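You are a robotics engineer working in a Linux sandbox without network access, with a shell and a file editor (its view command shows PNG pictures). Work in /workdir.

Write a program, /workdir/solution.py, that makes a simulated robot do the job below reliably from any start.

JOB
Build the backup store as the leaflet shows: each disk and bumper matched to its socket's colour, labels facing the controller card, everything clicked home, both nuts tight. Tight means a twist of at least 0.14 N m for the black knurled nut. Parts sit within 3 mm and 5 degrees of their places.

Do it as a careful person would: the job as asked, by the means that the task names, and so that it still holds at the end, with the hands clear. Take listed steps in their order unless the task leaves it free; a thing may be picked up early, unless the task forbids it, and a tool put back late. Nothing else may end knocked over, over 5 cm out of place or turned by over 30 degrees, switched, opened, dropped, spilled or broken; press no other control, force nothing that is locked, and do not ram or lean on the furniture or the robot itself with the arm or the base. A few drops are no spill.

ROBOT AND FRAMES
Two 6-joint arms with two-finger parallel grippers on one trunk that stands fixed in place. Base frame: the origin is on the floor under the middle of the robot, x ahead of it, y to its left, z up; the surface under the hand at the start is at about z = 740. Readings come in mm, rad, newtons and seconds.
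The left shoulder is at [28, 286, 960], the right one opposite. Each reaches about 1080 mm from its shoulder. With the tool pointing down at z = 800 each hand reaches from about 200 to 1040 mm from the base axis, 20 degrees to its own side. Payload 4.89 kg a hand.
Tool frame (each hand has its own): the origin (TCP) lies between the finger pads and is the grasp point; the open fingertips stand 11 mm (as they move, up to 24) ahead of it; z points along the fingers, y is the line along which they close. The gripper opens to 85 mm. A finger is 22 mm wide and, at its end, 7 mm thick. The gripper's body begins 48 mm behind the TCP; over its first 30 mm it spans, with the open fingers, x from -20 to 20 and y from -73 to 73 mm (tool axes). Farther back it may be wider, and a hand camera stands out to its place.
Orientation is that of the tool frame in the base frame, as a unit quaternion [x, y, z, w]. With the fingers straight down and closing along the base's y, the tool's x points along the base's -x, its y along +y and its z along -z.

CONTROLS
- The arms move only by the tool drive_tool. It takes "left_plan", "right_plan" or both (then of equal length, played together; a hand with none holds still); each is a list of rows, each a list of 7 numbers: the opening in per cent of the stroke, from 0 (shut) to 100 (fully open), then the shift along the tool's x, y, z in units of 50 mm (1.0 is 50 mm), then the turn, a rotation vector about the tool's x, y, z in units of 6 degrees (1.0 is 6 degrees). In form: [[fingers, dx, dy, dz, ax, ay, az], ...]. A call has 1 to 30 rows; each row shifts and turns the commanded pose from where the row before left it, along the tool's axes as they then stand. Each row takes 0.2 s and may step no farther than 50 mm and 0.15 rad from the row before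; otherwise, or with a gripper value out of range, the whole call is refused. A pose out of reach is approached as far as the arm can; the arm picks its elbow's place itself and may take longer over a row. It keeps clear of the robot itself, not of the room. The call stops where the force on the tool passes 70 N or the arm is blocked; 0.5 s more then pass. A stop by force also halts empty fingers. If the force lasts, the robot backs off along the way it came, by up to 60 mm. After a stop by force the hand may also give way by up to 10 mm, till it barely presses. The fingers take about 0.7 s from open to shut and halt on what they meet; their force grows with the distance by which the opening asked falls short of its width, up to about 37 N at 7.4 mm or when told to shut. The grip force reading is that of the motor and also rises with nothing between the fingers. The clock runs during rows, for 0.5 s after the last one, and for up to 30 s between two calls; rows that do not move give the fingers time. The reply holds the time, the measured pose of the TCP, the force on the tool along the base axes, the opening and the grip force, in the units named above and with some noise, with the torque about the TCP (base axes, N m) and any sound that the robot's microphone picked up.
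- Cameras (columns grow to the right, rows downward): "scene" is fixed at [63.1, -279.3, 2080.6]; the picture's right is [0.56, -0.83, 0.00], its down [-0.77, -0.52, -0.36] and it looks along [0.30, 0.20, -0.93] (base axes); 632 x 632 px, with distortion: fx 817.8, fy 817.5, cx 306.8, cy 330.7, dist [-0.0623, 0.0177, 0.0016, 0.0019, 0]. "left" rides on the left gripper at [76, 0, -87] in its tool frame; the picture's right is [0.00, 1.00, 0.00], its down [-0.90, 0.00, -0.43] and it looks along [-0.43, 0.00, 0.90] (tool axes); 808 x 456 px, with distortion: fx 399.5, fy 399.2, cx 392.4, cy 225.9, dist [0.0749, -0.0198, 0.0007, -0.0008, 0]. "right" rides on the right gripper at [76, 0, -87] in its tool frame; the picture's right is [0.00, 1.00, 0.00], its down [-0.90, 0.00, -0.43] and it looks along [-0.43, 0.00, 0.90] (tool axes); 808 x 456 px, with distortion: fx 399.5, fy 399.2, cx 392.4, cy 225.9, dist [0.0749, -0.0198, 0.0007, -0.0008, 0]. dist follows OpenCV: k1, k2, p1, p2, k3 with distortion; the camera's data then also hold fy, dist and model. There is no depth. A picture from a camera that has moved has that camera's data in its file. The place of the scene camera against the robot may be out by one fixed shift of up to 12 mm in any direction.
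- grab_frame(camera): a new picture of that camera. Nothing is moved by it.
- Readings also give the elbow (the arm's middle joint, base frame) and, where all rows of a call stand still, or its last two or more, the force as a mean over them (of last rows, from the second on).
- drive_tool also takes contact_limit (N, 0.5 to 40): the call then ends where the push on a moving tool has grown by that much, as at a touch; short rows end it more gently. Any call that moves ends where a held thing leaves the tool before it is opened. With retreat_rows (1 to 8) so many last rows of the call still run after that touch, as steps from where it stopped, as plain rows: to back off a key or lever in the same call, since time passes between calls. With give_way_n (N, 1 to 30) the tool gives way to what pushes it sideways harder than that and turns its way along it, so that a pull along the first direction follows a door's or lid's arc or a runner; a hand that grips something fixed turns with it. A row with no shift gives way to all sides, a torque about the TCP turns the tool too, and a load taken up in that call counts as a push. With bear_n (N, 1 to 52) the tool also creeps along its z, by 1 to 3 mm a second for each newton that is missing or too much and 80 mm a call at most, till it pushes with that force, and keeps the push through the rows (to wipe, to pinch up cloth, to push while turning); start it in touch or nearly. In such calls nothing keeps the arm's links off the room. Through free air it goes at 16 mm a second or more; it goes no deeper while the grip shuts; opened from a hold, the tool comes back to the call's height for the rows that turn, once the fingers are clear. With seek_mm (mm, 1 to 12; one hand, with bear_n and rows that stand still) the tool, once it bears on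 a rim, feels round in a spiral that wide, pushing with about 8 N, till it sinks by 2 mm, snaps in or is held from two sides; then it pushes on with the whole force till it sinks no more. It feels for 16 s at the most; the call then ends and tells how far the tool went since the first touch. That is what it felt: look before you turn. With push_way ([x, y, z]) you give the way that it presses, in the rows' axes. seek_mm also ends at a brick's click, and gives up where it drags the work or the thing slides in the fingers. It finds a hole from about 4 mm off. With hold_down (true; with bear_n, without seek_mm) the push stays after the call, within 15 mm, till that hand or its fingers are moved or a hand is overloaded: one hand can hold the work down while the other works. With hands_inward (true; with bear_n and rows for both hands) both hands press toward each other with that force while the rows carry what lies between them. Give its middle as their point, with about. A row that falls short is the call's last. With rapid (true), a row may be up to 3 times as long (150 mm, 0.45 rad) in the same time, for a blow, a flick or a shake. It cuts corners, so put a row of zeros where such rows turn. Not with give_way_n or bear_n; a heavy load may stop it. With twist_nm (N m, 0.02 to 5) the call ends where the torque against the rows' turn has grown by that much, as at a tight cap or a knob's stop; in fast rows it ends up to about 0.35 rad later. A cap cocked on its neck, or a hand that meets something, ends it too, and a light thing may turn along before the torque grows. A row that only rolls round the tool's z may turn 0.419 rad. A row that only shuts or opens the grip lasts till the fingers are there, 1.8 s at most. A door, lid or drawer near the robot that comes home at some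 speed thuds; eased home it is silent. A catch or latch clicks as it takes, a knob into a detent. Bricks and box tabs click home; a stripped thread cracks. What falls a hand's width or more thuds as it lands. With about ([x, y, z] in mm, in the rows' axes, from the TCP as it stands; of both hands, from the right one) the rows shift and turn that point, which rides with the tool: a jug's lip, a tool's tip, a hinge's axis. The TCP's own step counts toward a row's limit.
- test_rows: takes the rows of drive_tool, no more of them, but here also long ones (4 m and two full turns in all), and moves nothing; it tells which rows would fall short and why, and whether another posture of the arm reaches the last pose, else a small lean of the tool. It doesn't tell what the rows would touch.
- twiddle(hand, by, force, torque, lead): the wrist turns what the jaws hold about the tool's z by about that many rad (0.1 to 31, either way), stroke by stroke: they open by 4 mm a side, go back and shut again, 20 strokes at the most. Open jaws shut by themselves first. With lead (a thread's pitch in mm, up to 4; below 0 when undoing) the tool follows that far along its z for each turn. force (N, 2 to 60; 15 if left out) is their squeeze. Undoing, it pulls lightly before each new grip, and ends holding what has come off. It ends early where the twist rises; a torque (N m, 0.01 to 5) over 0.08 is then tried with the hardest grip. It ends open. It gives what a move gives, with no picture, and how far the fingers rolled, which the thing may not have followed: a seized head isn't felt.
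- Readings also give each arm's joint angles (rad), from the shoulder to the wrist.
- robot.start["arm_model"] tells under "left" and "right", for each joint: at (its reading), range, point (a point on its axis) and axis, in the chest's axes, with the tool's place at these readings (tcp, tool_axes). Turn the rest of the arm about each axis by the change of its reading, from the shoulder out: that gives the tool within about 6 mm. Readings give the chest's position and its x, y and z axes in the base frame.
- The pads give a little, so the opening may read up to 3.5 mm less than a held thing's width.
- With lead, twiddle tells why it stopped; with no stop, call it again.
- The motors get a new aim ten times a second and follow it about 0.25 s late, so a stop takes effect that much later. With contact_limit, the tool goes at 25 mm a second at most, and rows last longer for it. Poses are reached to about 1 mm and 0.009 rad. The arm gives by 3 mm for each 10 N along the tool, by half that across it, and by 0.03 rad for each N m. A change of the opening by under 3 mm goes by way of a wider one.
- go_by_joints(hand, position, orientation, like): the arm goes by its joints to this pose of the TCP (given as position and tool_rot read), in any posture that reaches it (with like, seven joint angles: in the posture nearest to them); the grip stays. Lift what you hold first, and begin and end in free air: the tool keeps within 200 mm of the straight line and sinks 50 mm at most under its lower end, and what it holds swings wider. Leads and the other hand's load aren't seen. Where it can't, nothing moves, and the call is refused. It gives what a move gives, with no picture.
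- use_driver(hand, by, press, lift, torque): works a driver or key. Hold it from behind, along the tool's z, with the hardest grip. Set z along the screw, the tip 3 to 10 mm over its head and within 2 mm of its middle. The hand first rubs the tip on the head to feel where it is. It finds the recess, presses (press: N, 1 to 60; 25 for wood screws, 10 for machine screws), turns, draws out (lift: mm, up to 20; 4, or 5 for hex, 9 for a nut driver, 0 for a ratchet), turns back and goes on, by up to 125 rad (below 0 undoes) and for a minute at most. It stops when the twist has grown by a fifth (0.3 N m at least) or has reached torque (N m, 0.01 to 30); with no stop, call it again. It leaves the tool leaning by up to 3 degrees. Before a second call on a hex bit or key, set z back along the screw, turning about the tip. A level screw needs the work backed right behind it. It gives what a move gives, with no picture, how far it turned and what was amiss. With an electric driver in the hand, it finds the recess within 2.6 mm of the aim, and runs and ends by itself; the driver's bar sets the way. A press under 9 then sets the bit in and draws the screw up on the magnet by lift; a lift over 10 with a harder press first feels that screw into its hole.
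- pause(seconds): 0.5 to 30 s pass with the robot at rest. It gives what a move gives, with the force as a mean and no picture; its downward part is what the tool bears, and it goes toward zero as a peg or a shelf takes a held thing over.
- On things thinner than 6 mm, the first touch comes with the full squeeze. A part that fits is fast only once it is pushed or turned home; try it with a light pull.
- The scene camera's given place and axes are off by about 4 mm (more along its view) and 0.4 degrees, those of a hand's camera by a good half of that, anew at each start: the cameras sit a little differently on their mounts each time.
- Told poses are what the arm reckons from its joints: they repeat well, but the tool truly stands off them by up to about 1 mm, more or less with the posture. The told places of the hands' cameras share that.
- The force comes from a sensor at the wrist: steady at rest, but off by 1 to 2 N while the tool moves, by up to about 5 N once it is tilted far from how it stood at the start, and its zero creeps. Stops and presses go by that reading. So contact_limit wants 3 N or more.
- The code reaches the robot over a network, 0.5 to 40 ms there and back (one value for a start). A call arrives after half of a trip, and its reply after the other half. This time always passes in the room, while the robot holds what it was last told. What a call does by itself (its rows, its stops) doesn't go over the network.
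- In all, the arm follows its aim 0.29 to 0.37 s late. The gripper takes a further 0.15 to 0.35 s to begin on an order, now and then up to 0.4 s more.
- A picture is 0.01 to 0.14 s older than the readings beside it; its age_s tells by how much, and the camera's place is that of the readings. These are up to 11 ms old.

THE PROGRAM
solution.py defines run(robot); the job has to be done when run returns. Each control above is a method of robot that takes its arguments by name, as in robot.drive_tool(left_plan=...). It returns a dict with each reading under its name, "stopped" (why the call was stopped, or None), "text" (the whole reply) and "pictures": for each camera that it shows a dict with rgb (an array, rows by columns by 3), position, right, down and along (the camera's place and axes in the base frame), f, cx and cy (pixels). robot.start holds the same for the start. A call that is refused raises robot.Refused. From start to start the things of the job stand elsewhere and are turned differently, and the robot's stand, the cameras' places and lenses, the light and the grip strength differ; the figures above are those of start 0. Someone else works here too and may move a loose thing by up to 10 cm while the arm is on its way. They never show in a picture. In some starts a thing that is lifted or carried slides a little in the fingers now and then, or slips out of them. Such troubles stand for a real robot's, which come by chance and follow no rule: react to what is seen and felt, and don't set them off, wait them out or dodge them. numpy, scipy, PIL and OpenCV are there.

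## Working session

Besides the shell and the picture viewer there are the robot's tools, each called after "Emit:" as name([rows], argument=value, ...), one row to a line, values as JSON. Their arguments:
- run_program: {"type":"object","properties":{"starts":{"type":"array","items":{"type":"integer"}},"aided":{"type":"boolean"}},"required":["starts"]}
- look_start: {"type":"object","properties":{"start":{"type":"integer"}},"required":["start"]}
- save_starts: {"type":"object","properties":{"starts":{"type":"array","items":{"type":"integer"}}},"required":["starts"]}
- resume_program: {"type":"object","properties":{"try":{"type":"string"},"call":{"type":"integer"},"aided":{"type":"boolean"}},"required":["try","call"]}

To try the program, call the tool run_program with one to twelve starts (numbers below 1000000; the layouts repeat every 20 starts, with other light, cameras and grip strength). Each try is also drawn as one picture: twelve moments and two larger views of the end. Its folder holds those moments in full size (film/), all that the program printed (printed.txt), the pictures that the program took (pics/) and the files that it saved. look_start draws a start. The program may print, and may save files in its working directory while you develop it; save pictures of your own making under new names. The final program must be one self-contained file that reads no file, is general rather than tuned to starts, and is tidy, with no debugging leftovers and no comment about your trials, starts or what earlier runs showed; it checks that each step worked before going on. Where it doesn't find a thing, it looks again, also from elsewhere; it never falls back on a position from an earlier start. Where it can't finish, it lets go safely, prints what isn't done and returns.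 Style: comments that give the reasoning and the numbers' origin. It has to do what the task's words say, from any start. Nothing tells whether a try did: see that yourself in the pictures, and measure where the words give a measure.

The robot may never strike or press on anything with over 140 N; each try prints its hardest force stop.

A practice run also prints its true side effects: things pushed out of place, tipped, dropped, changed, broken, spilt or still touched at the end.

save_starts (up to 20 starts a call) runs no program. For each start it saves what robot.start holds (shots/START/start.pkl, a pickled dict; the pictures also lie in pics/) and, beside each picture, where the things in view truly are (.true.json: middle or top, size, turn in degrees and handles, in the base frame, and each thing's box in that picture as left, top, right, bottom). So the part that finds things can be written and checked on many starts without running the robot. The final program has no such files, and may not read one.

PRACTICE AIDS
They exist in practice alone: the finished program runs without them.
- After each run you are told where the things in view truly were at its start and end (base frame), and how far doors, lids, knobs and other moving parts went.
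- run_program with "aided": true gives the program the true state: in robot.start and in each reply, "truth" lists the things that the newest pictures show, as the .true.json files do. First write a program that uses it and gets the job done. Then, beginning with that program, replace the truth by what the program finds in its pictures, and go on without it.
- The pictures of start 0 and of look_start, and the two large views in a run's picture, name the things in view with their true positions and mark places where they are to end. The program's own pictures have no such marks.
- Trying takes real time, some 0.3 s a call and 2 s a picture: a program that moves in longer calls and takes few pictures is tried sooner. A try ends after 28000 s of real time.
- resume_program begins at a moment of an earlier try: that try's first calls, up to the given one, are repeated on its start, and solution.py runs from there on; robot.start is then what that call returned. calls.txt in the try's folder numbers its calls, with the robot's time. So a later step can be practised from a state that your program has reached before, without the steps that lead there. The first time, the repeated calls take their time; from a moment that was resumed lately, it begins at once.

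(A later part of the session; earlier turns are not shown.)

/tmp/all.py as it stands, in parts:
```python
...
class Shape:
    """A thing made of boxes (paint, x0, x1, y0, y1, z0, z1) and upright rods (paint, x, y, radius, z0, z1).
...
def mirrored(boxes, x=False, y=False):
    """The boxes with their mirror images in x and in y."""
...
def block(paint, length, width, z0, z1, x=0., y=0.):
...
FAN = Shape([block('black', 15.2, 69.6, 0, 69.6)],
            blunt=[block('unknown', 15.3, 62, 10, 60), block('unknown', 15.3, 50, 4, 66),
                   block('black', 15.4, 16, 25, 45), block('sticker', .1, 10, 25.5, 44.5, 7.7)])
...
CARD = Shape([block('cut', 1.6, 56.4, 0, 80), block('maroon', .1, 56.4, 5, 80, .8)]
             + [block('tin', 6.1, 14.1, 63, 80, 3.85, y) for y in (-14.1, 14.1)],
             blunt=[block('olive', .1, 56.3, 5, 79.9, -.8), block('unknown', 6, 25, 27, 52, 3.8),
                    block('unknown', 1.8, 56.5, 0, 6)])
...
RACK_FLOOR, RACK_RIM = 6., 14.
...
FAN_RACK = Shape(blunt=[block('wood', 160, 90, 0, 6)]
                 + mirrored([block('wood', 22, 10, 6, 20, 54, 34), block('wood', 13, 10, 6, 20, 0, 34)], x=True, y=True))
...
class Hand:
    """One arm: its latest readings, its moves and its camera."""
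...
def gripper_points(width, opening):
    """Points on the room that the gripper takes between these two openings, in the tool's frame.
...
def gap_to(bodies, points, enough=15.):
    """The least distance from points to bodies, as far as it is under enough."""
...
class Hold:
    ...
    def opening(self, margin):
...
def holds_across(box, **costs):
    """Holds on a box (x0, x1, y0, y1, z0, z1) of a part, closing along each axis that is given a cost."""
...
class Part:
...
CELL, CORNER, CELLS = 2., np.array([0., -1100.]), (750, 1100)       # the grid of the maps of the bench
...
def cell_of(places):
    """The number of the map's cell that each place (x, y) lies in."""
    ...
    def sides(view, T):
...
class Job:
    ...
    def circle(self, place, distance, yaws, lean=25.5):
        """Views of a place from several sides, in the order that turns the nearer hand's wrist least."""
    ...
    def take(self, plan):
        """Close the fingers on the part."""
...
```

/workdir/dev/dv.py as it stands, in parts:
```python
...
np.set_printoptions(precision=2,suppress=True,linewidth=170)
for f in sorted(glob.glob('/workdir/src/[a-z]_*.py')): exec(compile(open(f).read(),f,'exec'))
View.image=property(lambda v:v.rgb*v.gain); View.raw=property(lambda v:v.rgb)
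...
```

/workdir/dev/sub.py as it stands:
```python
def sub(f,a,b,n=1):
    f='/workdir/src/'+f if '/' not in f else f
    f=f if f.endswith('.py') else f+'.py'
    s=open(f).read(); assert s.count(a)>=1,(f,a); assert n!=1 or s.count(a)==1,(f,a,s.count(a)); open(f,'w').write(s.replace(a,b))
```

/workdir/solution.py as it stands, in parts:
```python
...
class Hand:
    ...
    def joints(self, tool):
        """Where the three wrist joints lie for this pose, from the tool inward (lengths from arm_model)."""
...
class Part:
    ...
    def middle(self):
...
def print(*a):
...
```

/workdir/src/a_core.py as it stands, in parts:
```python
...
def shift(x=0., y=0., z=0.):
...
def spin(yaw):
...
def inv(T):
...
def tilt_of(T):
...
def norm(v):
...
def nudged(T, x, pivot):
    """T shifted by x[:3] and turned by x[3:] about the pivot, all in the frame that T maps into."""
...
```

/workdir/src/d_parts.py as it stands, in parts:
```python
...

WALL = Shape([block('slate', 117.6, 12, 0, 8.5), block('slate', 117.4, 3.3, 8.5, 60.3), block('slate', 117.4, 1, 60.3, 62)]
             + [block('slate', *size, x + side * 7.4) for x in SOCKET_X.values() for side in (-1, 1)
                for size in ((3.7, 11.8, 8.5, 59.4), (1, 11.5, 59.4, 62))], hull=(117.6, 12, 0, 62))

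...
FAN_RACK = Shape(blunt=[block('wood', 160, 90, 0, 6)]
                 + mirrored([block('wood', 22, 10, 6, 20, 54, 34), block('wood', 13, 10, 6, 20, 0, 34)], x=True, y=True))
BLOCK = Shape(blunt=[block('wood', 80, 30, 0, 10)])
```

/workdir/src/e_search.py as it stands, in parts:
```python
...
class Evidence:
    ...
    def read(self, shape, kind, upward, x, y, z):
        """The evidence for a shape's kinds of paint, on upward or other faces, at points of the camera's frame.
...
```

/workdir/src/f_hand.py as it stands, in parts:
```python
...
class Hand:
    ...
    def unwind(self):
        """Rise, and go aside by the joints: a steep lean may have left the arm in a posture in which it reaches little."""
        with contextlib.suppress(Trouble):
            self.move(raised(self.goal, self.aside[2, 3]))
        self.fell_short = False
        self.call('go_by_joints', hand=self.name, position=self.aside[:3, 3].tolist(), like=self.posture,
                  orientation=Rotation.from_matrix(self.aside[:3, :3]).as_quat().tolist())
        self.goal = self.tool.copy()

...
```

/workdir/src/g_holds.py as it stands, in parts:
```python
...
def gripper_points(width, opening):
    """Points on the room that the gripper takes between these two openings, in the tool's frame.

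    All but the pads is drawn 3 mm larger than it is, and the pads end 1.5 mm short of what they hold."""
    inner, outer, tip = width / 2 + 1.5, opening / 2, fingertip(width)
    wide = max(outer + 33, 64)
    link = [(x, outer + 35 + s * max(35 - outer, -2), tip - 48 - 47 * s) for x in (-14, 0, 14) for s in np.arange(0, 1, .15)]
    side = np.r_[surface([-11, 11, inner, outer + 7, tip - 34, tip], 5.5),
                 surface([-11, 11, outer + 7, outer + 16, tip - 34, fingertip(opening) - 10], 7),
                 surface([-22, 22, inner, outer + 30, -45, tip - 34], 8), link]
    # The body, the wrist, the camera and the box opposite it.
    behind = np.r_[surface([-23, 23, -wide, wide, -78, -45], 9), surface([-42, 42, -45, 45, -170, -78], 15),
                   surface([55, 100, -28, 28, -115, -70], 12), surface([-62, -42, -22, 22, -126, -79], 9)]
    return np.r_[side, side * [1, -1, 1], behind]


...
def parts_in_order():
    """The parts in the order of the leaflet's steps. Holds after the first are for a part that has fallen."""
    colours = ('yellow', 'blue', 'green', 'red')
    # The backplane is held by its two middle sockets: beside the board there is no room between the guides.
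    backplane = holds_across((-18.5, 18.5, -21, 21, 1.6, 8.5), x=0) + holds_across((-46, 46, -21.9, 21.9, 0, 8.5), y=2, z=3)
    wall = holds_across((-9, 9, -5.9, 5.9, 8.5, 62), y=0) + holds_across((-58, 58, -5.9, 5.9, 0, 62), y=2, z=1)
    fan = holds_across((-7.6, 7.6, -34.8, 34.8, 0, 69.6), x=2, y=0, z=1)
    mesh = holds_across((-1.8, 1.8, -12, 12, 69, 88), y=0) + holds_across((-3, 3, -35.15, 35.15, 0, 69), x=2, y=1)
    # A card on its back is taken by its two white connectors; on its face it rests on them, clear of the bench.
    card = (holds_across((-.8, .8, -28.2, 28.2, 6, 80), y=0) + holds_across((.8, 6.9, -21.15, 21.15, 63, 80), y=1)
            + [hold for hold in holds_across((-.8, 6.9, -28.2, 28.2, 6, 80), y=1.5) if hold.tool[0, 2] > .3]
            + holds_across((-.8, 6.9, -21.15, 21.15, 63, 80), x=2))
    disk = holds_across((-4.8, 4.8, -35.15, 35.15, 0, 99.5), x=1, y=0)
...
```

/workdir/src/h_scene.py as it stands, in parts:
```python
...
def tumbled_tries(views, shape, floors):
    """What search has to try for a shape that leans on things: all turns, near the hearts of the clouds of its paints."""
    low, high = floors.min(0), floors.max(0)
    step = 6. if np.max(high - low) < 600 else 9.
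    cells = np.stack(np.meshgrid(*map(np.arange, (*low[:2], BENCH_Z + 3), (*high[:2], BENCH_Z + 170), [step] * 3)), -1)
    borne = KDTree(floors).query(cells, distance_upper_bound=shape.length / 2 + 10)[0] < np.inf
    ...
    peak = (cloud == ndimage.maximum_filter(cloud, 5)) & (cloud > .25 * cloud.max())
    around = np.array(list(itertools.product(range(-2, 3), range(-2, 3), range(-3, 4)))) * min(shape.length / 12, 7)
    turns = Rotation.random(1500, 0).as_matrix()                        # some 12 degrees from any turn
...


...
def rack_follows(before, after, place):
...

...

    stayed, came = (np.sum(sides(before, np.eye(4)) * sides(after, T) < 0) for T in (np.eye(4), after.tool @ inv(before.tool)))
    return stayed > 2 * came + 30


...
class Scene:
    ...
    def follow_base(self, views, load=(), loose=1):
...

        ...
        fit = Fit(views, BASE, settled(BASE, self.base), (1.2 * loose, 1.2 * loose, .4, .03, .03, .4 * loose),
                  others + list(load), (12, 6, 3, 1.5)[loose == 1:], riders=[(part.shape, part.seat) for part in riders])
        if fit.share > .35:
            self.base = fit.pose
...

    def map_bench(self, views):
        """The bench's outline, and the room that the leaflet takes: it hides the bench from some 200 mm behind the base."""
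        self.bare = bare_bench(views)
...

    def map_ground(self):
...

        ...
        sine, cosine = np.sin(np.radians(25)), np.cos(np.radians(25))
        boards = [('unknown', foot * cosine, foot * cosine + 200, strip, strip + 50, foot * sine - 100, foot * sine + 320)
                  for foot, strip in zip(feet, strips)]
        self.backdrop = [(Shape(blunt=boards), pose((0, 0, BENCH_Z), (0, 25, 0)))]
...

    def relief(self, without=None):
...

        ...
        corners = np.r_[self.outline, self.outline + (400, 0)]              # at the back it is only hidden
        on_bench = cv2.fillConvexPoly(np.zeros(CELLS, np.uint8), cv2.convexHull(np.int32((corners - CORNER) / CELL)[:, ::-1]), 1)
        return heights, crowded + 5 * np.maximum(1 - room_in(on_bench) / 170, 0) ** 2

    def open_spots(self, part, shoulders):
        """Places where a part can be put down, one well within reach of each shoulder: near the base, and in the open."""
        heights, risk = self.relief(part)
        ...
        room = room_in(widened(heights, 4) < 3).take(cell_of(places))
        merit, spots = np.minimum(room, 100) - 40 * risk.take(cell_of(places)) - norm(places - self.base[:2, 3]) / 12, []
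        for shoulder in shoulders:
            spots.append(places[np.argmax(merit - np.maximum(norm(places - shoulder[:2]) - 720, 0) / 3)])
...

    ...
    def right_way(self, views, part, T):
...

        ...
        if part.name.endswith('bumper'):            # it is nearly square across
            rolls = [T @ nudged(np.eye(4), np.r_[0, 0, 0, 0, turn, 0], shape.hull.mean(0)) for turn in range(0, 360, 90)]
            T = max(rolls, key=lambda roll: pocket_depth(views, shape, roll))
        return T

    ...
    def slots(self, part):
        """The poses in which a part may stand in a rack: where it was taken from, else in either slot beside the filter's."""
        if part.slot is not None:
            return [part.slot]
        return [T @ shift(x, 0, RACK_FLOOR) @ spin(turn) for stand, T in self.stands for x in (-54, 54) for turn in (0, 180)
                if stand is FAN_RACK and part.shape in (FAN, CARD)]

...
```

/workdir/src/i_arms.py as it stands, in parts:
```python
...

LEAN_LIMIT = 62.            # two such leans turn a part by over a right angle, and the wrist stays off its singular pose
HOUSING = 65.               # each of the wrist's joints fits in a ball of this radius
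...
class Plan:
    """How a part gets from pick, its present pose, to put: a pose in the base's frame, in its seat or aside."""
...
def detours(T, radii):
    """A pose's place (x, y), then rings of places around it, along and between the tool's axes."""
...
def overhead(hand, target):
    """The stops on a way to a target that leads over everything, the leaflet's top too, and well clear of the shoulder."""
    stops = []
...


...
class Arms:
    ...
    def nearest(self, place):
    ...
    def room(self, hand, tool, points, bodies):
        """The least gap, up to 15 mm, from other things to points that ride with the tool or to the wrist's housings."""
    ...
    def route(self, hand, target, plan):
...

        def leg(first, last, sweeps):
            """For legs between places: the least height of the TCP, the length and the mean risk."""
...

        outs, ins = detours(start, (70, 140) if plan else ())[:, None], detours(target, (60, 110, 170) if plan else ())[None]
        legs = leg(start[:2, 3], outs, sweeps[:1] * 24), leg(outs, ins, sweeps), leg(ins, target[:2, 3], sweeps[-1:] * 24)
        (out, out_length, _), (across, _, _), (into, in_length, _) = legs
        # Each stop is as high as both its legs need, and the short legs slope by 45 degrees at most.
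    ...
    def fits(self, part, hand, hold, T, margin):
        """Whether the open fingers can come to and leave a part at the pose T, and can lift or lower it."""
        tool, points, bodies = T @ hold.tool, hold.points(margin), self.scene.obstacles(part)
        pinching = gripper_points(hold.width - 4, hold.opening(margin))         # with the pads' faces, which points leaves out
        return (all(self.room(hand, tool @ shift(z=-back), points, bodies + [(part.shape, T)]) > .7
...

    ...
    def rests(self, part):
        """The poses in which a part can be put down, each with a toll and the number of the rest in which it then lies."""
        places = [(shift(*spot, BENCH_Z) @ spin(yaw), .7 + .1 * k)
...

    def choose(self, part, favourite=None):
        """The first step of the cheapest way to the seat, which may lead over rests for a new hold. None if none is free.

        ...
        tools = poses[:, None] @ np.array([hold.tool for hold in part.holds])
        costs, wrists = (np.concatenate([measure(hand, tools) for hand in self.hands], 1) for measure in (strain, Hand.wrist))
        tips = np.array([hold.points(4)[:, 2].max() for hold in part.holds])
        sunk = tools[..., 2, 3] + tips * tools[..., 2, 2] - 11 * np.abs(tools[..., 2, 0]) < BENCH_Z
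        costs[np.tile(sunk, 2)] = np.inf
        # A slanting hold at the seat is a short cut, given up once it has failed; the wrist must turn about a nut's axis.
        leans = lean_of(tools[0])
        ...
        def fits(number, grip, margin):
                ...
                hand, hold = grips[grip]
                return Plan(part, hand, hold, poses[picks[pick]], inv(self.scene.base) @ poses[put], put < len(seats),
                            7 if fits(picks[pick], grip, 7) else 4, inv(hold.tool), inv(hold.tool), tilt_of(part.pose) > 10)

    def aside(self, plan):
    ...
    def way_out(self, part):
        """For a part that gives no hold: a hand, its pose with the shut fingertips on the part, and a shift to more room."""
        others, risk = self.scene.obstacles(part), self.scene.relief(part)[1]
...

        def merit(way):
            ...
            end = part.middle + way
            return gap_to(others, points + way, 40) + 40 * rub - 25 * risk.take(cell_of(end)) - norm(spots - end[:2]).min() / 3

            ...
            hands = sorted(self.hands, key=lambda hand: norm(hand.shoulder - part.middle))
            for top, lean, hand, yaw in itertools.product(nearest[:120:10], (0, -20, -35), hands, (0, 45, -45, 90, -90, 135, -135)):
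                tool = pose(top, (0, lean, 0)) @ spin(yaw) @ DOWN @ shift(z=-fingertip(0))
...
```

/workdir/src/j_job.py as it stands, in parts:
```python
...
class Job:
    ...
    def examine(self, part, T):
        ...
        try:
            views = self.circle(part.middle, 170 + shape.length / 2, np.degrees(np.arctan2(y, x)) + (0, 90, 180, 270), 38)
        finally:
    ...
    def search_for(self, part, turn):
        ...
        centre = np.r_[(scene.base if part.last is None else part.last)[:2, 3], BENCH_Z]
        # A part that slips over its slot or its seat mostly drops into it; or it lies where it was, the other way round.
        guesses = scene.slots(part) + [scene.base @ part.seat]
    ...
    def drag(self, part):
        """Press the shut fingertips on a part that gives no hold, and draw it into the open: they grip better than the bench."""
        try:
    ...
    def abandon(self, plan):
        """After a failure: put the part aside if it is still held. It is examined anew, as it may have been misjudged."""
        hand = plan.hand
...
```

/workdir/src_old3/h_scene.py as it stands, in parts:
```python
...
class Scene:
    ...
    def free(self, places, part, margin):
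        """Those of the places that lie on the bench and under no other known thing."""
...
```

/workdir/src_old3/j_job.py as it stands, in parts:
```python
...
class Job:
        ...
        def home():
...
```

```bash
cd /workdir && cp -r src src_old11 && sed -n 204p src/e_search.py && sed -n 1,8p src/i_arms.py | tail -5 && cat > /tmp/tidy.py <<'EOF'
import ast,glob
exec(open('/workdir/dev/sub.py').read())
def whole(): return ''.join(open(f).read() for f in sorted(glob.glob('/workdir/src/[a-z]_*.py')))
sub('d_parts', """WALL = Shape([block('slate', 117.6, 12, 0, 8.5), block('slate', 117.4, 3.3, 8.5, 60.3), block('slate', 117.4, 1, 60.3, 62)]
""", """WALL = Shape([block('slate', 117.6, 12, 0, 8.5), block('slate', 117.4, 3.3, 8.5, 60.3),
              block('slate', 117.4, 1, 60.3, 62)]
""")
sub('d_parts', """                 + mirrored([block('wood', 22, 10, 6, 20, 54, 34), block('wood', 13, 10, 6, 20, 0, 34)], x=True, y=True))""",
"""                 + mirrored([block('wood', 22, 10, 6, 20, 54, 34), block('wood', 13, 10, 6, 20, 0, 34)],
                            x=True, y=True))""")
sub('f_hand', "a steep lean may have left the arm in a posture in which it reaches little.", "a steep lean may have left the arm in a posture that reaches little.")
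sub('g_holds', """    link = [(x, outer + 35 + s * max(35 - outer, -2), tip - 48 - 47 * s) for x in (-14, 0, 14) for s in np.arange(0, 1, .15)]""",
"""    link = [(x, outer + 35 + s * max(35 - outer, -2), tip - 48 - 47 * s)
            for x in (-14, 0, 14) for s in np.arange(0, 1, .15)]""")
sub('g_holds', """    backplane = holds_across((-18.5, 18.5, -21, 21, 1.6, 8.5), x=0) + holds_across((-46, 46, -21.9, 21.9, 0, 8.5), y=2, z=3)""",
"""    backplane = (holds_across((-18.5, 18.5, -21, 21, 1.6, 8.5), x=0)
                 + holds_across((-46, 46, -21.9, 21.9, 0, 8.5), y=2, z=3))""")
sub('h_scene', """    around = np.array(list(itertools.product(range(-2, 3), range(-2, 3), range(-3, 4)))) * min(shape.length / 12, 7)""",
 """    around = np.array(list(itertools.product(range(-2, 3), range(-2, 3), range(-3, 4)))) * min(shape.length / 12, 7)""")
sub('h_scene', """    stayed, came = (np.sum(sides(before, np.eye(4)) * sides(after, T) < 0) for T in (np.eye(4), after.tool @ inv(before.tool)))""",
"""    stayed, came = (np.sum(sides(before, np.eye(4)) * sides(after, T) < 0)
                    for T in (np.eye(4), after.tool @ inv(before.tool)))""")
sub('h_scene', """                  others + list(load), (12, 6, 3, 1.5)[loose == 1:], riders=[(part.shape, part.seat) for part in riders])""",
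"""                  others + list(load), (12, 6, 3, 1.5)[loose == 1:],
                  riders=[(part.shape, part.seat) for part in riders])""")
sub('h_scene', '''"""The bench's outline, and the room that the leaflet takes: it hides the bench from some 200 mm behind the base."""''',
'''"""The bench's outline, and the leaflet's room: it hides the bench from some 200 mm behind the base."""''')
sub('h_scene', """        boards = [('unknown', foot * cosine, foot * cosine + 200, strip, strip + 50, foot * sine - 100, foot * sine + 320)
                  for foot, strip in zip(feet, strips)]""", """        boards = [('unknown', foot * cosine, foot * cosine + 200, strip, strip + 50,
                   foot * sine - 100, foot * sine + 320) for foot, strip in zip(feet, strips)]""")
sub('h_scene', """        on_bench = cv2.fillConvexPoly(np.zeros(CELLS, np.uint8), cv2.convexHull(np.int32((corners - CORNER) / CELL)[:, ::-1]), 1)""",
"""        border = cv2.convexHull(np.int32((corners - CORNER) / CELL)[:, ::-1])
        on_bench = cv2.fillConvexPoly(np.zeros(CELLS, np.uint8), border, 1)""")
sub('h_scene', '''"""Places where a part can be put down, one well within reach of each shoulder: near the base, and in the open."""''',
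'''"""Where a part can be put down, one place well within reach of each shoulder: near the base, in the open."""''')
sub('h_scene', """        merit, spots = np.minimum(room, 100) - 40 * risk.take(cell_of(places)) - norm(places - self.base[:2, 3]) / 12, []
""", """        merit = np.minimum(room, 100) - 40 * risk.take(cell_of(places)) - norm(places - self.base[:2, 3]) / 12
        spots = []
""")
sub('h_scene', """            rolls = [T @ nudged(np.eye(4), np.r_[0, 0, 0, 0, turn, 0], shape.hull.mean(0)) for turn in range(0, 360, 90)]""",
"""            rolls = [T @ nudged(np.eye(4), np.r_[0, 0, 0, 0, turn, 0], shape.hull.mean(0))
                     for turn in range(0, 360, 90)]""")
sub('h_scene', '''"""The poses in which a part may stand in a rack: where it was taken from, else in either slot beside the filter's."""''',
'''"""How a part may stand in a rack: where it was taken from, else in either slot beside the filter's."""''')
sub('h_scene', """        return [T @ shift(x, 0, RACK_FLOOR) @ spin(turn) for stand, T in self.stands for x in (-54, 54) for turn in (0, 180)
                if stand is FAN_RACK and part.shape in (FAN, CARD)]""", """        return [T @ shift(x, 0, RACK_FLOOR) @ spin(turn) for stand, T in self.stands for x in (-54, 54)
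                for turn in (0, 180) if stand is FAN_RACK and part.shape in (FAN, CARD)]""")
sub('i_arms', "# two such leans turn a part by over a right angle, and the wrist stays off its singular pose", "# two such leans turn a part by over a right angle; the wrist stays off its singular pose")
sub('i_arms', '''"""The stops on a way to a target that leads over everything, the leaflet's top too, and well clear of the shoulder."""''',
'''"""The stops on a way to a target that leads over everything, the leaflet too, well clear of the shoulder."""''')
sub('i_arms', """        outs, ins = detours(start, (70, 140) if plan else ())[:, None], detours(target, (60, 110, 170) if plan else ())[None]
        legs = leg(start[:2, 3], outs, sweeps[:1] * 24), leg(outs, ins, sweeps), leg(ins, target[:2, 3], sweeps[-1:] * 24)
""", """        outs = detours(start, (70, 140) if plan else ())[:, None]
        ins = detours(target, (60, 110, 170) if plan else ())[None]
        legs = (leg(start[:2, 3], outs, sweeps[:1] * 24), leg(outs, ins, sweeps),
                leg(ins, target[:2, 3], sweeps[-1:] * 24))
""")
sub('i_arms', """gripper_points(hold.width - 4, hold.opening(margin))         # with the pads' faces, which points leaves out""",
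"""gripper_points(hold.width - 4, hold.opening(margin))         # this time with the pads' faces""")
sub('i_arms', '''"""The poses in which a part can be put down, each with a toll and the number of the rest in which it then lies."""''',
'''"""The poses in which a part can be put down, each with a toll and the number of the rest that it ends in."""''')
sub('i_arms', '''"""The first step of the cheapest way to the seat, which may lead over rests for a new hold. None if none is free.''',
'''"""The first step of the cheapest way to the seat, which may lead over rests for a new hold; else None.''')
sub('i_arms', """        costs, wrists = (np.concatenate([measure(hand, tools) for hand in self.hands], 1) for measure in (strain, Hand.wrist))""",
"""        costs, wrists = (np.concatenate([measure(hand, tools) for hand in self.hands], 1)
                         for measure in (strain, Hand.wrist))""")
sub('i_arms', "# A slanting hold at the seat is a short cut, given up once it has failed; the wrist must turn about a nut's axis.",
"# A slanting hold at the seat is a short cut, given up once it has failed; a nut is turned about its axis.")
sub('i_arms', """                return Plan(part, hand, hold, poses[picks[pick]], inv(self.scene.base) @ poses[put], put < len(seats),
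                            7 if fits(picks[pick], grip, 7) else 4, inv(hold.tool), inv(hold.tool), tilt_of(part.pose) > 10)""",
"""                return Plan(part, hand, hold, poses[picks[pick]], inv(self.scene.base) @ poses[put], put < len(seats),
                            7 if fits(picks[pick], grip, 7) else 4, inv(hold.tool), inv(hold.tool),
                            tilt_of(part.pose) > 10)""")
sub('i_arms', '''"""For a part that gives no hold: a hand, its pose with the shut fingertips on the part, and a shift to more room."""''',
'''"""For a part that gives no hold: a hand, its pose with the shut fingertips on it, and a shift to more room."""''')
sub('i_arms', """            return gap_to(others, points + way, 40) + 40 * rub - 25 * risk.take(cell_of(end)) - norm(spots - end[:2]).min() / 3""",
"""            return (gap_to(others, points + way, 40) + 40 * rub - 25 * risk.take(cell_of(end))
                    - norm(spots - end[:2]).min() / 3)""")
sub('i_arms', """            for top, lean, hand, yaw in itertools.product(nearest[:120:10], (0, -20, -35), hands, (0, 45, -45, 90, -90, 135, -135)):""",
"""            yaws = 0, 45, -45, 90, -90, 135, -135
            for top, lean, hand, yaw in itertools.product(nearest[:120:10], (0, -20, -35), hands, yaws):""")
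sub('j_job', """            views = self.circle(part.middle, 170 + shape.length / 2, np.degrees(np.arctan2(y, x)) + (0, 90, 180, 270), 38)""",
"""            yaws = np.degrees(np.arctan2(y, x)) + (0, 90, 180, 270)
            views = self.circle(part.middle, 170 + shape.length / 2, yaws, 38)""")
sub('j_job', "# A part that slips over its slot or its seat mostly drops into it; or it lies where it was, the other way round.",
"# A part that slips over its slot or its seat mostly drops into it; or it lies as it did, either way round.")
sub('j_job', '''"""Press the shut fingertips on a part that gives no hold, and draw it into the open: they grip better than the bench."""''',
'''"""Draw a part that gives no hold into the open under the shut fingertips: they grip better than the bench."""''')
sub('j_job', '''"""After a failure: put the part aside if it is still held. It is examined anew, as it may have been misjudged."""''',
'''"""After a failure: put the part aside if still held. It is examined anew, as it may have been misjudged."""''')
doc = '''"""Builds the backup store in the leaflet's order: backplane, walls, fan, filter, card, disks, bumpers, bar, nuts.

Every part is a small model of boxes and rods. The hand cameras survey the bench: a model's colours find its thing,
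its edges measure it, and the base, seen from several sides, tells how each camera really sits. Each part is then
looked at from close by, held where the gripper has room at both ends of the way, lined up over its guides with part
and base in the same picture, and lowered by touch. A snap, the height or the twist proves that it is home. A part
that has been moved or has slipped is searched for again and, if it has fallen over, set upright in stages.
"""
'''
p='/workdir/src/a_core.py'; s=open(p).read(); open(p,'w').write(doc+s)
EOF
python /tmp/tidy.py && awk 'length>120{print FILENAME":"FNR": "length": "$0}' src/*.py
```

```text
    hub, sticker = np.stack([0 * y + 7.7, y, z + FAN.middle[2]], -1), np.pad(np.ones((39, 21), np.float32), ((3,), (12,)))

LEAN_LIMIT = 62.            # two such leans turn a part by over a right angle, and the wrist stays off its singular pose
HOUSING = 65.               # each of the wrist's joints fits in a ball of this radius
STEP = 3.                   # what each new hold costs: as much as a lean of 60 degrees
APPROACH = 40.              # the open hand comes and goes this far along its fingers: more than the deepest hold
src/e_search.py:204: 122:     hub, sticker = np.stack([0 * y + 7.7, y, z + FAN.middle[2]], -1), np.pad(np.ones((39, 21), np.float32), ((3,), (12,)))
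src/h_scene.py:79: 122:     """What search has to try for a shape that leans on things: all turns, near the hearts of the clouds of its paints."""
src/i_arms.py:95: 121:         """The least gap, up to 15 mm, from other things to points that ride with the tool or to the wrist's housings."""
```

```bash
cd /workdir && cat > /tmp/tidy2.py <<'EOF'
exec(open('/workdir/dev/sub.py').read())
sub('e_search', """    hub, sticker = np.stack([0 * y + 7.7, y, z + FAN.middle[2]], -1), np.pad(np.ones((39, 21), np.float32), ((3,), (12,)))
""", """    hub = np.stack([0 * y + 7.7, y, z + FAN.middle[2]], -1)
    sticker = np.pad(np.ones((39, 21), np.float32), ((3,), (12,)))
""")
sub('h_scene', "all turns, near the hearts of the clouds of its paints.", "all turns, near the hearts of its paints' clouds.")
sub('i_arms', "from other things to points that ride with the tool or to the wrist's housings.", "from other things to points that ride with the tool or to the wrist joints.")
EOF
python /tmp/tidy2.py && awk 'length>120{print FILENAME":"FNR": "length": "$0}' src/*.py; cat src/[a-z]_*.py > solution.py && python -m py_compile solution.py && python -c "import solution; print('ok')" && cat src_old11/[a-z]_*.py > /tmp/old.py && python - <<'EOF'
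import ast,difflib
a=ast.unparse(ast.parse(open('/tmp/old.py').read())).splitlines(); b=ast.unparse(ast.parse(open('/workdir/solution.py').read())).splitlines()
for l in difflib.unified_diff(a,b,n=0,lineterm=''):
    if l[0] in '+-' and '"""' not in l: print(l[:200])
EOF
python -m pyflakes solution.py 2>&1 | head; cp solution.py /tmp/final_v1.py
```

```text
ok
--- 
+++ 
+
+Every part is a small model of boxes and rods. The hand cameras survey the bench: a model's colours find its thing,
+its edges measure it, and the base, seen from several sides, tells how each camera really sits. Each part is then
+looked at from close by, held where the gripper has room at both ends of the way, lined up over its guides with part
+and base in the same picture, and lowered by touch. A snap, the height or the twist proves that it is home. A part
+that has been moved or has slipped is searched for again and, if it has fallen over, set upright in stages.
-    hub, sticker = (np.stack([0 * y + 7.7, y, z + FAN.middle[2]], -1), np.pad(np.ones((39, 21), np.float32), ((3,), (12,))))
+    hub = np.stack([0 * y + 7.7, y, z + FAN.middle[2]], -1)
+    sticker = np.pad(np.ones((39, 21), np.float32), ((3,), (12,)))
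-        on_bench = cv2.fillConvexPoly(np.zeros(CELLS, np.uint8), cv2.convexHull(np.int32((corners - CORNER) / CELL)[:, ::-1]), 1)
+        border = cv2.convexHull(np.int32((corners - CORNER) / CELL)[:, ::-1])
+        on_bench = cv2.fillConvexPoly(np.zeros(CELLS, np.uint8), border, 1)
-        merit, spots = (np.minimum(room, 100) - 40 * risk.take(cell_of(places)) - norm(places - self.base[:2, 3]) / 12, [])
+        merit = np.minimum(room, 100) - 40 * risk.take(cell_of(places)) - norm(places - self.base[:2, 3]) / 12
+        spots = []
-        outs, ins = (detours(start, (70, 140) if plan else ())[:, None], detours(target, (60, 110, 170) if plan else ())[None])
+        outs = detours(start, (70, 140) if plan else ())[:, None]
+        ins = detours(target, (60, 110, 170) if plan else ())[None]
-            for top, lean, hand, yaw in itertools.product(nearest[:120:10], (0, -20, -35), hands, (0, 45, -45, 90, -90, 135, -135)):
+            yaws = (0, 45, -45, 90, -90, 135, -135)
+            for top, lean, hand, yaw in itertools.product(nearest[:120:10], (0, -20, -35), hands, yaws):
-            views = self.circle(part.middle, 170 + shape.length / 2, np.degrees(np.arctan2(y, x)) + (0, 90, 180, 270), 38)
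+            yaws = np.degrees(np.arctan2(y, x)) + (0, 90, 180, 270)
+            views = self.circle(part.middle, 170 + shape.length / 2, yaws, 38)
python3.13: No module named pyflakes
```

Emit:
run_program(starts=[80,85,89,96,99])

```text
start 80: the program ran to its end; ended at 1666 s after 821 calls; force stops 0; side effects: none; picture: runs/028_start80/film.png
truly, at the start (base frame, mm): drive store base middle [484.0, -30.0, 814.0], turned -89.0 degrees; case fan middle [513.0, -241.0, 781.0], turned -90.0 degrees; white dust filter middle [513.0, -295.0, 790.0], turned -90.0 degrees; top bar middle [613.0, 171.0, 753.0], turned 86.0 degrees; drive backplane middle [354.0, -13.0, 754.0], turned -87.0 degrees; grooved wall middle [346.0, 228.0, 771.0], turned -103.0 degrees; grooved wall middle [414.0, 197.0, 771.0], turned -71.0 degrees; red controller card middle [513.0, -353.0, 786.0], turned -90.0 degrees; red banded hard disk middle [513.0, 232.0, 796.0], turned -88.0 degrees; green banded hard disk middle [516.0, 148.0, 796.0], turned -88.0 degrees; blue banded hard disk middle [512.0, 273.0, 796.0], turned -88.0 degrees; yellow banded hard disk middle [514.0, 190.0, 796.0], turned -88.0 degrees; red bumper middle [383.0, -264.0, 747.0], turned -98.0 degrees; green bumper middle [646.0, -344.0, 747.0], turned -89.0 degrees; blue bumper middle [607.0, -272.0, 747.0], turned -161.0 degrees; yellow bumper middle [364.0, -388.0, 747.0], turned -127.0 degrees
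truly, at the end (base frame, mm): drive store base middle [483.0, -30.0, 814.0], turned -89.0 degrees; case fan middle [482.0, 48.0, 787.0], turned -89.0 degrees; white dust filter middle [482.0, 68.0, 796.0], turned -90.0 degrees; top bar middle [483.0, -31.0, 884.0], turned 91.0 degrees; drive backplane middle [483.0, -30.0, 758.0], turned -89.0 degrees; grooved wall middle [521.0, -30.0, 783.0], turned -89.0 degrees; grooved wall middle [446.0, -31.0, 783.0], turned -89.0 degrees; red controller card middle [485.0, -114.0, 792.0], turned -89.0 degrees; red banded hard disk middle [482.0, 12.0, 813.0], turned -89.0 degrees; green banded hard disk middle [483.0, -16.0, 813.0], turned -89.0 degrees; blue banded hard disk middle [484.0, -44.0, 813.0], turned -89.0 degrees; yellow banded hard disk middle [484.0, -72.0, 813.0], turned -89.0 degrees; red bumper middle [482.0, 12.0, 864.0], turned -89.0 degrees; green bumper middle [483.0, -16.0, 864.0], turned -89.0 degrees; blue bumper middle [484.0, -44.0, 864.0], turned -89.0 degrees; yellow bumper middle [484.0, -72.0, 864.0], turned -89.0 degrees
wall: it slipped out of the fingers
bar: it slipped out of the fingers
The store is built.

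start 85: the program ran to its end; ended at 1590 s after 810 calls; force stops 0; side effects: none; picture: runs/028_start85/film.png
truly, at the start (base frame, mm): drive store base middle [649.0, 18.0, 814.0], turned -84.0 degrees; case fan middle [654.0, -186.0, 781.0], turned -91.0 degrees; white dust filter middle [652.0, -240.0, 790.0], turned -91.0 degrees; top bar middle [776.0, -22.0, 753.0], turned -83.0 degrees; drive backplane middle [526.0, 45.0, 754.0], turned -82.0 degrees; grooved wall middle [488.0, 203.0, 771.0], turned -85.0 degrees; grooved wall middle [566.0, 227.0, 771.0], turned -76.0 degrees; red controller card middle [651.0, -298.0, 786.0], turned -91.0 degrees; red banded hard disk middle [666.0, 276.0, 796.0], turned -84.0 degrees; green banded hard disk middle [674.0, 192.0, 796.0], turned -84.0 degrees; blue banded hard disk middle [661.0, 317.0, 796.0], turned -84.0 degrees; yellow banded hard disk middle [670.0, 234.0, 796.0], turned -84.0 degrees; red bumper middle [511.0, -302.0, 747.0], turned -109.0 degrees; green bumper middle [731.0, -271.0, 747.0], turned -176.0 degrees; blue bumper middle [582.0, -353.0, 747.0], turned 97.0 degrees; yellow bumper middle [511.0, -153.0, 747.0], turned -93.0 degrees
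truly, at the end (base frame, mm): drive store base middle [648.0, 18.0, 814.0], turned -84.0 degrees; case fan middle [640.0, 96.0, 787.0], turned -84.0 degrees; white dust filter middle [638.0, 115.0, 796.0], turned -85.0 degrees; top bar middle [648.0, 18.0, 884.0], turned -84.0 degrees; drive backplane middle [648.0, 18.0, 758.0], turned -84.0 degrees; grooved wall middle [611.0, 14.0, 783.0], turned -84.0 degrees; grooved wall middle [685.0, 22.0, 783.0], turned -84.0 degrees; red controller card middle [656.0, -65.0, 792.0], turned -84.0 degrees; red banded hard disk middle [644.0, 60.0, 813.0], turned -85.0 degrees; green banded hard disk middle [646.0, 32.0, 813.0], turned -84.0 degrees; blue banded hard disk middle [649.0, 4.0, 813.0], turned -84.0 degrees; yellow banded hard disk middle [652.0, -24.0, 813.0], turned -85.0 degrees; red bumper middle [644.0, 60.0, 864.0], turned -85.0 degrees; green bumper middle [646.0, 32.0, 864.0], turned -84.0 degrees; blue bumper middle [649.0, 4.0, 864.0], turned 95.0 degrees; yellow bumper middle [652.0, -24.0, 864.0], turned -84.0 degrees
nut: the right arm cannot get there
The store is built.

start 89: the program ran to its end; ended at 1395 s after 699 calls; force stops 0; side effects: none; picture: runs/028_start89/film.png
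truly, at the start (base frame, mm): drive store base middle [430.0, 61.0, 814.0], turned -84.0 degrees; case fan middle [568.0, -53.0, 781.0], turned -83.0 degrees; white dust filter middle [574.0, -106.0, 790.0], turned -83.0 degrees; top bar middle [625.0, 182.0, 753.0], turned -88.0 degrees; drive backplane middle [324.0, 112.0, 754.0], turned -90.0 degrees; grooved wall middle [299.0, 280.0, 771.0], turned -66.0 degrees; grooved wall middle [386.0, 318.0, 771.0], turned -74.0 degrees; red controller card middle [581.0, -164.0, 786.0], turned -83.0 degrees; red banded hard disk middle [501.0, 323.0, 796.0], turned -96.0 degrees; green banded hard disk middle [492.0, 240.0, 796.0], turned -96.0 degrees; blue banded hard disk middle [505.0, 365.0, 796.0], turned -96.0 degrees; yellow banded hard disk middle [496.0, 281.0, 796.0], turned -96.0 degrees; red bumper middle [277.0, 99.0, 747.0], turned -177.0 degrees; green bumper middle [452.0, -203.0, 747.0], turned 68.0 degrees; blue bumper middle [295.0, -55.0, 747.0], turned 44.0 degrees; yellow bumper middle [328.0, -203.0, 747.0], turned -91.0 degrees
truly, at the end (base frame, mm): drive store base middle [428.0, 61.0, 814.0], turned -84.0 degrees; case fan middle [420.0, 138.0, 787.0], turned -84.0 degrees; white dust filter middle [418.0, 158.0, 796.0], turned -84.0 degrees; top bar middle [428.0, 61.0, 884.0], turned -84.0 degrees; drive backplane middle [428.0, 61.0, 758.0], turned -84.0 degrees; grooved wall middle [465.0, 64.0, 783.0], turned -84.0 degrees; grooved wall middle [391.0, 57.0, 783.0], turned -84.0 degrees; red controller card middle [437.0, -22.0, 792.0], turned -84.0 degrees; red banded hard disk middle [424.0, 102.0, 813.0], turned -84.0 degrees; green banded hard disk middle [427.0, 74.0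, 813.0], turned -84.0 degrees; blue banded hard disk middle [430.0, 47.0, 813.0], turned -84.0 degrees; yellow banded hard disk middle [433.0, 19.0, 813.0], turned -84.0 degrees; red bumper middle [424.0, 102.0, 864.0], turned 96.0 degrees; green bumper middle [427.0, 74.0, 864.0], turned 96.0 degrees; blue bumper middle [430.0, 47.0, 864.0], turned 96.0 degrees; yellow bumper middle [433.0, 19.0, 864.0], turned -84.0 degrees
The store is built.

start 96: the program ran to its end; ended at 1406 s after 691 calls; force stops 0; side effects: none; picture: runs/028_start96/film.png
truly, at the start (base frame, mm): drive store base middle [499.0, 28.0, 814.0], turned -92.0 degrees; case fan middle [502.0, -149.0, 781.0], turned -89.0 degrees; white dust filter middle [503.0, -203.0, 790.0], turned -89.0 degrees; top bar middle [639.0, -21.0, 753.0], turned -86.0 degrees; drive backplane middle [346.0, 33.0, 754.0], turned -89.0 degrees; grooved wall middle [361.0, 304.0, 771.0], turned -111.0 degrees; grooved wall middle [423.0, 268.0, 771.0], turned -87.0 degrees; red controller card middle [504.0, -261.0, 786.0], turned -89.0 degrees; red banded hard disk middle [509.0, 293.0, 796.0], turned -83.0 degrees; green banded hard disk middle [519.0, 210.0, 796.0], turned -83.0 degrees; blue banded hard disk middle [503.0, 335.0, 796.0], turned -83.0 degrees; yellow banded hard disk middle [514.0, 252.0, 796.0], turned -83.0 degrees; red bumper middle [622.0, -214.0, 747.0], turned 114.0 degrees; green bumper middle [383.0, -161.0, 747.0], turned 42.0 degrees; blue bumper middle [363.0, -246.0, 747.0], turned -83.0 degrees; yellow bumper middle [481.0, -374.0, 747.0], turned -50.0 degrees
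truly, at the end (base frame, mm): drive store base middle [497.0, 28.0, 814.0], turned -91.0 degrees; case fan middle [499.0, 106.0, 787.0], turned -91.0 degrees; white dust filter middle [499.0, 125.0, 796.0], turned -91.0 degrees; top bar middle [498.0, 28.0, 884.0], turned -91.0 degrees; drive backplane middle [497.0, 28.0, 758.0], turned -91.0 degrees; grooved wall middle [460.0, 29.0, 783.0], turned -91.0 degrees; grooved wall middle [534.0, 27.0, 783.0], turned -92.0 degrees; red controller card middle [495.0, -55.0, 792.0], turned -92.0 degrees; red banded hard disk middle [498.0, 70.0, 813.0], turned -91.0 degrees; green banded hard disk middle [497.0, 42.0, 813.0], turned -91.0 degrees; blue banded hard disk middle [497.0, 14.0, 813.0], turned -91.0 degrees; yellow banded hard disk middle [496.0, -14.0, 813.0], turned -91.0 degrees; red bumper middle [498.0, 70.0, 864.0], turned 89.0 degrees; green bumper middle [497.0, 42.0, 864.0], turned 89.0 degrees; blue bumper middle [497.0, 14.0, 864.0], turned -91.0 degrees; yellow bumper middle [496.0, -14.0, 864.0], turned 89.0 degrees
The store is built.

start 99: the program ran to its end; ended at 1416 s after 705 calls; force stops 0; side effects: none; picture: runs/028_start99/film.png
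truly, at the start (base frame, mm): drive store base middle [497.0, -104.0, 814.0], turned -97.0 degrees; case fan middle [525.0, -308.0, 781.0], turned -92.0 degrees; white dust filter middle [523.0, -362.0, 790.0], turned -92.0 degrees; top bar middle [624.0, -68.0, 753.0], turned 87.0 degrees; drive backplane middle [375.0, -157.0, 754.0], turned -87.0 degrees; grooved wall middle [363.0, 149.0, 771.0], turned -92.0 degrees; grooved wall middle [419.0, 156.0, 771.0], turned -99.0 degrees; red controller card middle [521.0, -420.0, 786.0], turned -92.0 degrees; red banded hard disk middle [549.0, 181.0, 796.0], turned -94.0 degrees; green banded hard disk middle [543.0, 97.0, 796.0], turned -94.0 degrees; blue banded hard disk middle [551.0, 223.0, 796.0], turned -94.0 degrees; yellow banded hard disk middle [546.0, 139.0, 796.0], turned -94.0 degrees; red bumper middle [332.0, -430.0, 747.0], turned -151.0 degrees; green bumper middle [361.0, -314.0, 747.0], turned -92.0 degrees; blue bumper middle [633.0, -292.0, 747.0], turned 103.0 degrees; yellow bumper middle [418.0, -435.0, 747.0], turned 66.0 degrees
truly, at the end (base frame, mm): drive store base middle [495.0, -104.0, 814.0], turned -97.0 degrees; case fan middle [505.0, -27.0, 787.0], turned -97.0 degrees; white dust filter middle [508.0, -7.0, 796.0], turned -97.0 degrees; top bar middle [495.0, -104.0, 884.0], turned 83.0 degrees; drive backplane middle [495.0, -104.0, 758.0], turned -97.0 degrees; grooved wall middle [532.0, -109.0, 783.0], turned -97.0 degrees; grooved wall middle [458.0, -99.0, 783.0], turned -97.0 degrees; red controller card middle [485.0, -187.0, 792.0], turned -97.0 degrees; red banded hard disk middle [500.0, -62.0, 813.0], turned -97.0 degrees; green banded hard disk middle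 [497.0, -90.0, 813.0], turned -97.0 degrees; blue banded hard disk middle [494.0, -118.0, 813.0], turned -97.0 degrees; yellow banded hard disk middle [490.0, -146.0, 813.0], turned -97.0 degrees; red bumper middle [500.0, -62.0, 864.0], turned -97.0 degrees; green bumper middle [497.0, -90.0, 864.0], turned -97.0 degrees; blue bumper middle [494.0, -118.0, 864.0], turned 83.0 degrees; yellow bumper middle [490.0, -146.0, 864.0], turned 82.0 degrees
The store is built.
```

View /workdir/runs/028_start85/film.png

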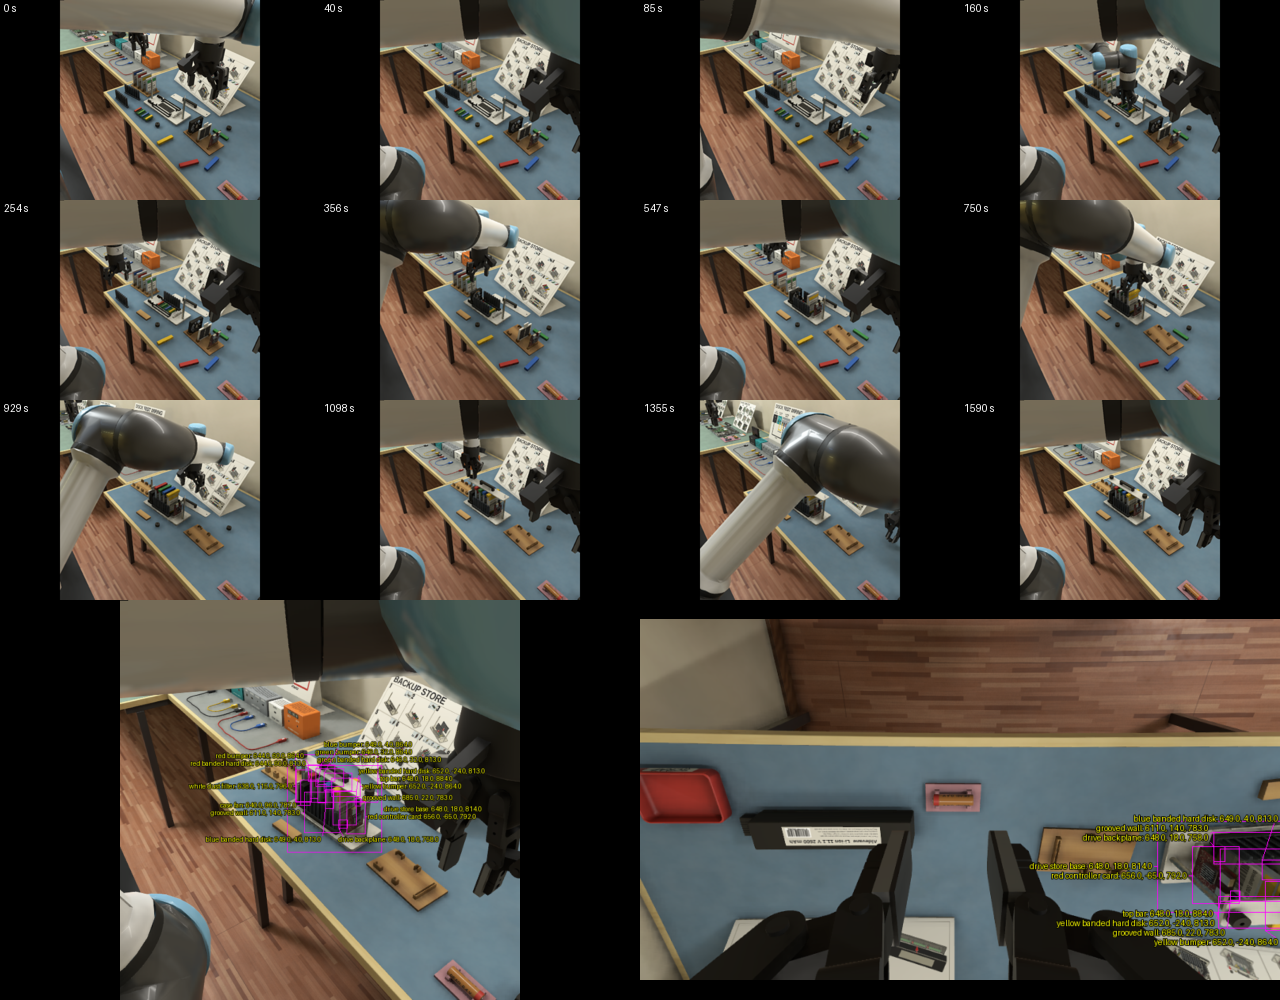

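View /workdir/runs/028_start80/film.png

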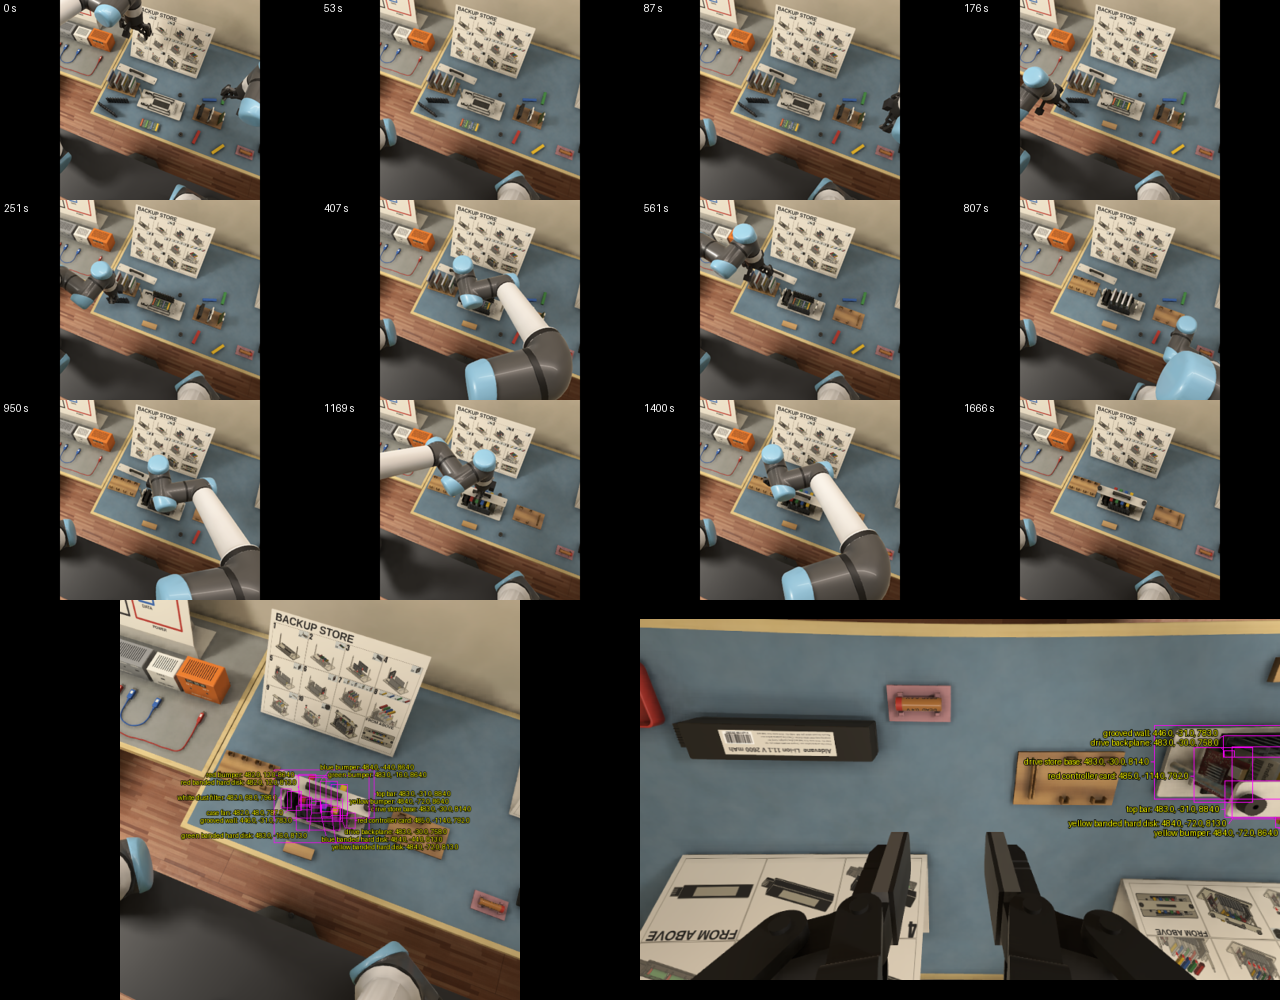

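```bash
cd /workdir; ls runs/028_start85 runs/028_start85/film; tail -75 runs/028_start85/calls.txt | cut -c1-260
```

```text
runs/028_start85:
calls.txt
film
film.png
pics
printed.txt
solution.py

runs/028_start85/film:
00_0s.png
01_40s.png
02_85s.png
03_160s.png
04_254s.png
05_356s.png
06_547s.png
07_750s.png
08_929s.png
09_1098s.png
10_1355s.png
11_1590s.png
736 1313.2 s drive_tool
737 1313.2 s grab_frame
738 1317.5 s drive_tool
739 1318.5 s drive_tool
740 1318.5 s grab_frame
741 1322.8 s drive_tool
742 1323.8 s drive_tool
743 1323.9 s grab_frame
744 1336.0 s drive_tool
745 1337.0 s drive_tool
746 1337.1 s grab_frame
747 1341.4 s drive_tool
748 1342.4 s drive_tool
749 1342.4 s grab_frame
750 1346.1 s drive_tool
751 1348.5 s drive_tool
752 1349.5 s drive_tool
753 1350.5 s drive_tool
754 1351.5 s drive_tool
755 1351.6 s grab_frame
756 1352.9 s drive_tool
757 1354.7 s drive_tool
758 1358.0 s drive_tool
759 1359.0 s drive_tool
760 1360.0 s drive_tool
761 1361.1 s drive_tool
762 1361.1 s grab_frame
763 1364.1 s drive_tool
764 1365.1 s drive_tool
765 1366.1 s drive_tool
766 1367.1 s drive_tool
767 1367.1 s grab_frame
768 1368.7 s drive_tool
769 1369.7 s drive_tool
770 1370.7 s drive_tool
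771 1372.3 s drive_tool
772 1373.5 s drive_tool
773 1375.9 s drive_tool
774 1381.2 s drive_tool
775 1382.2 s drive_tool
776 1382.2 s grab_frame
777 1386.5 s drive_tool
778 1387.5 s drive_tool
779 1387.5 s grab_frame
780 1390.9 s drive_tool
781 1393.3 s drive_tool
782 1394.3 s drive_tool
783 1395.3 s drive_tool
784 1396.3 s drive_tool
785 1396.3 s grab_frame
786 1397.7 s drive_tool
787 1399.5 s drive_tool
788 1405.2 s drive_tool
789 1406.2 s drive_tool
790 1407.2 s drive_tool
791 1408.2 s drive_tool
792 1409.2 s drive_tool
793 1410.2 s drive_tool
794 1410.3 s grab_frame
795 1414.2 s drive_tool
796 1415.2 s drive_tool
797 1416.2 s drive_tool
798 1417.2 s drive_tool
799 1417.3 s grab_frame
800 1420.1 s drive_tool
801 1421.1 s drive_tool
802 1422.1 s drive_tool
803 1423.5 s drive_tool
804 1424.5 s drive_tool
805 1488.2 s twiddle
806 1549.0 s twiddle
807 1583.8 s twiddle
808 1584.6 s drive_tool
809 1587.0 s drive_tool
810 1590.5 s drive_tool
```

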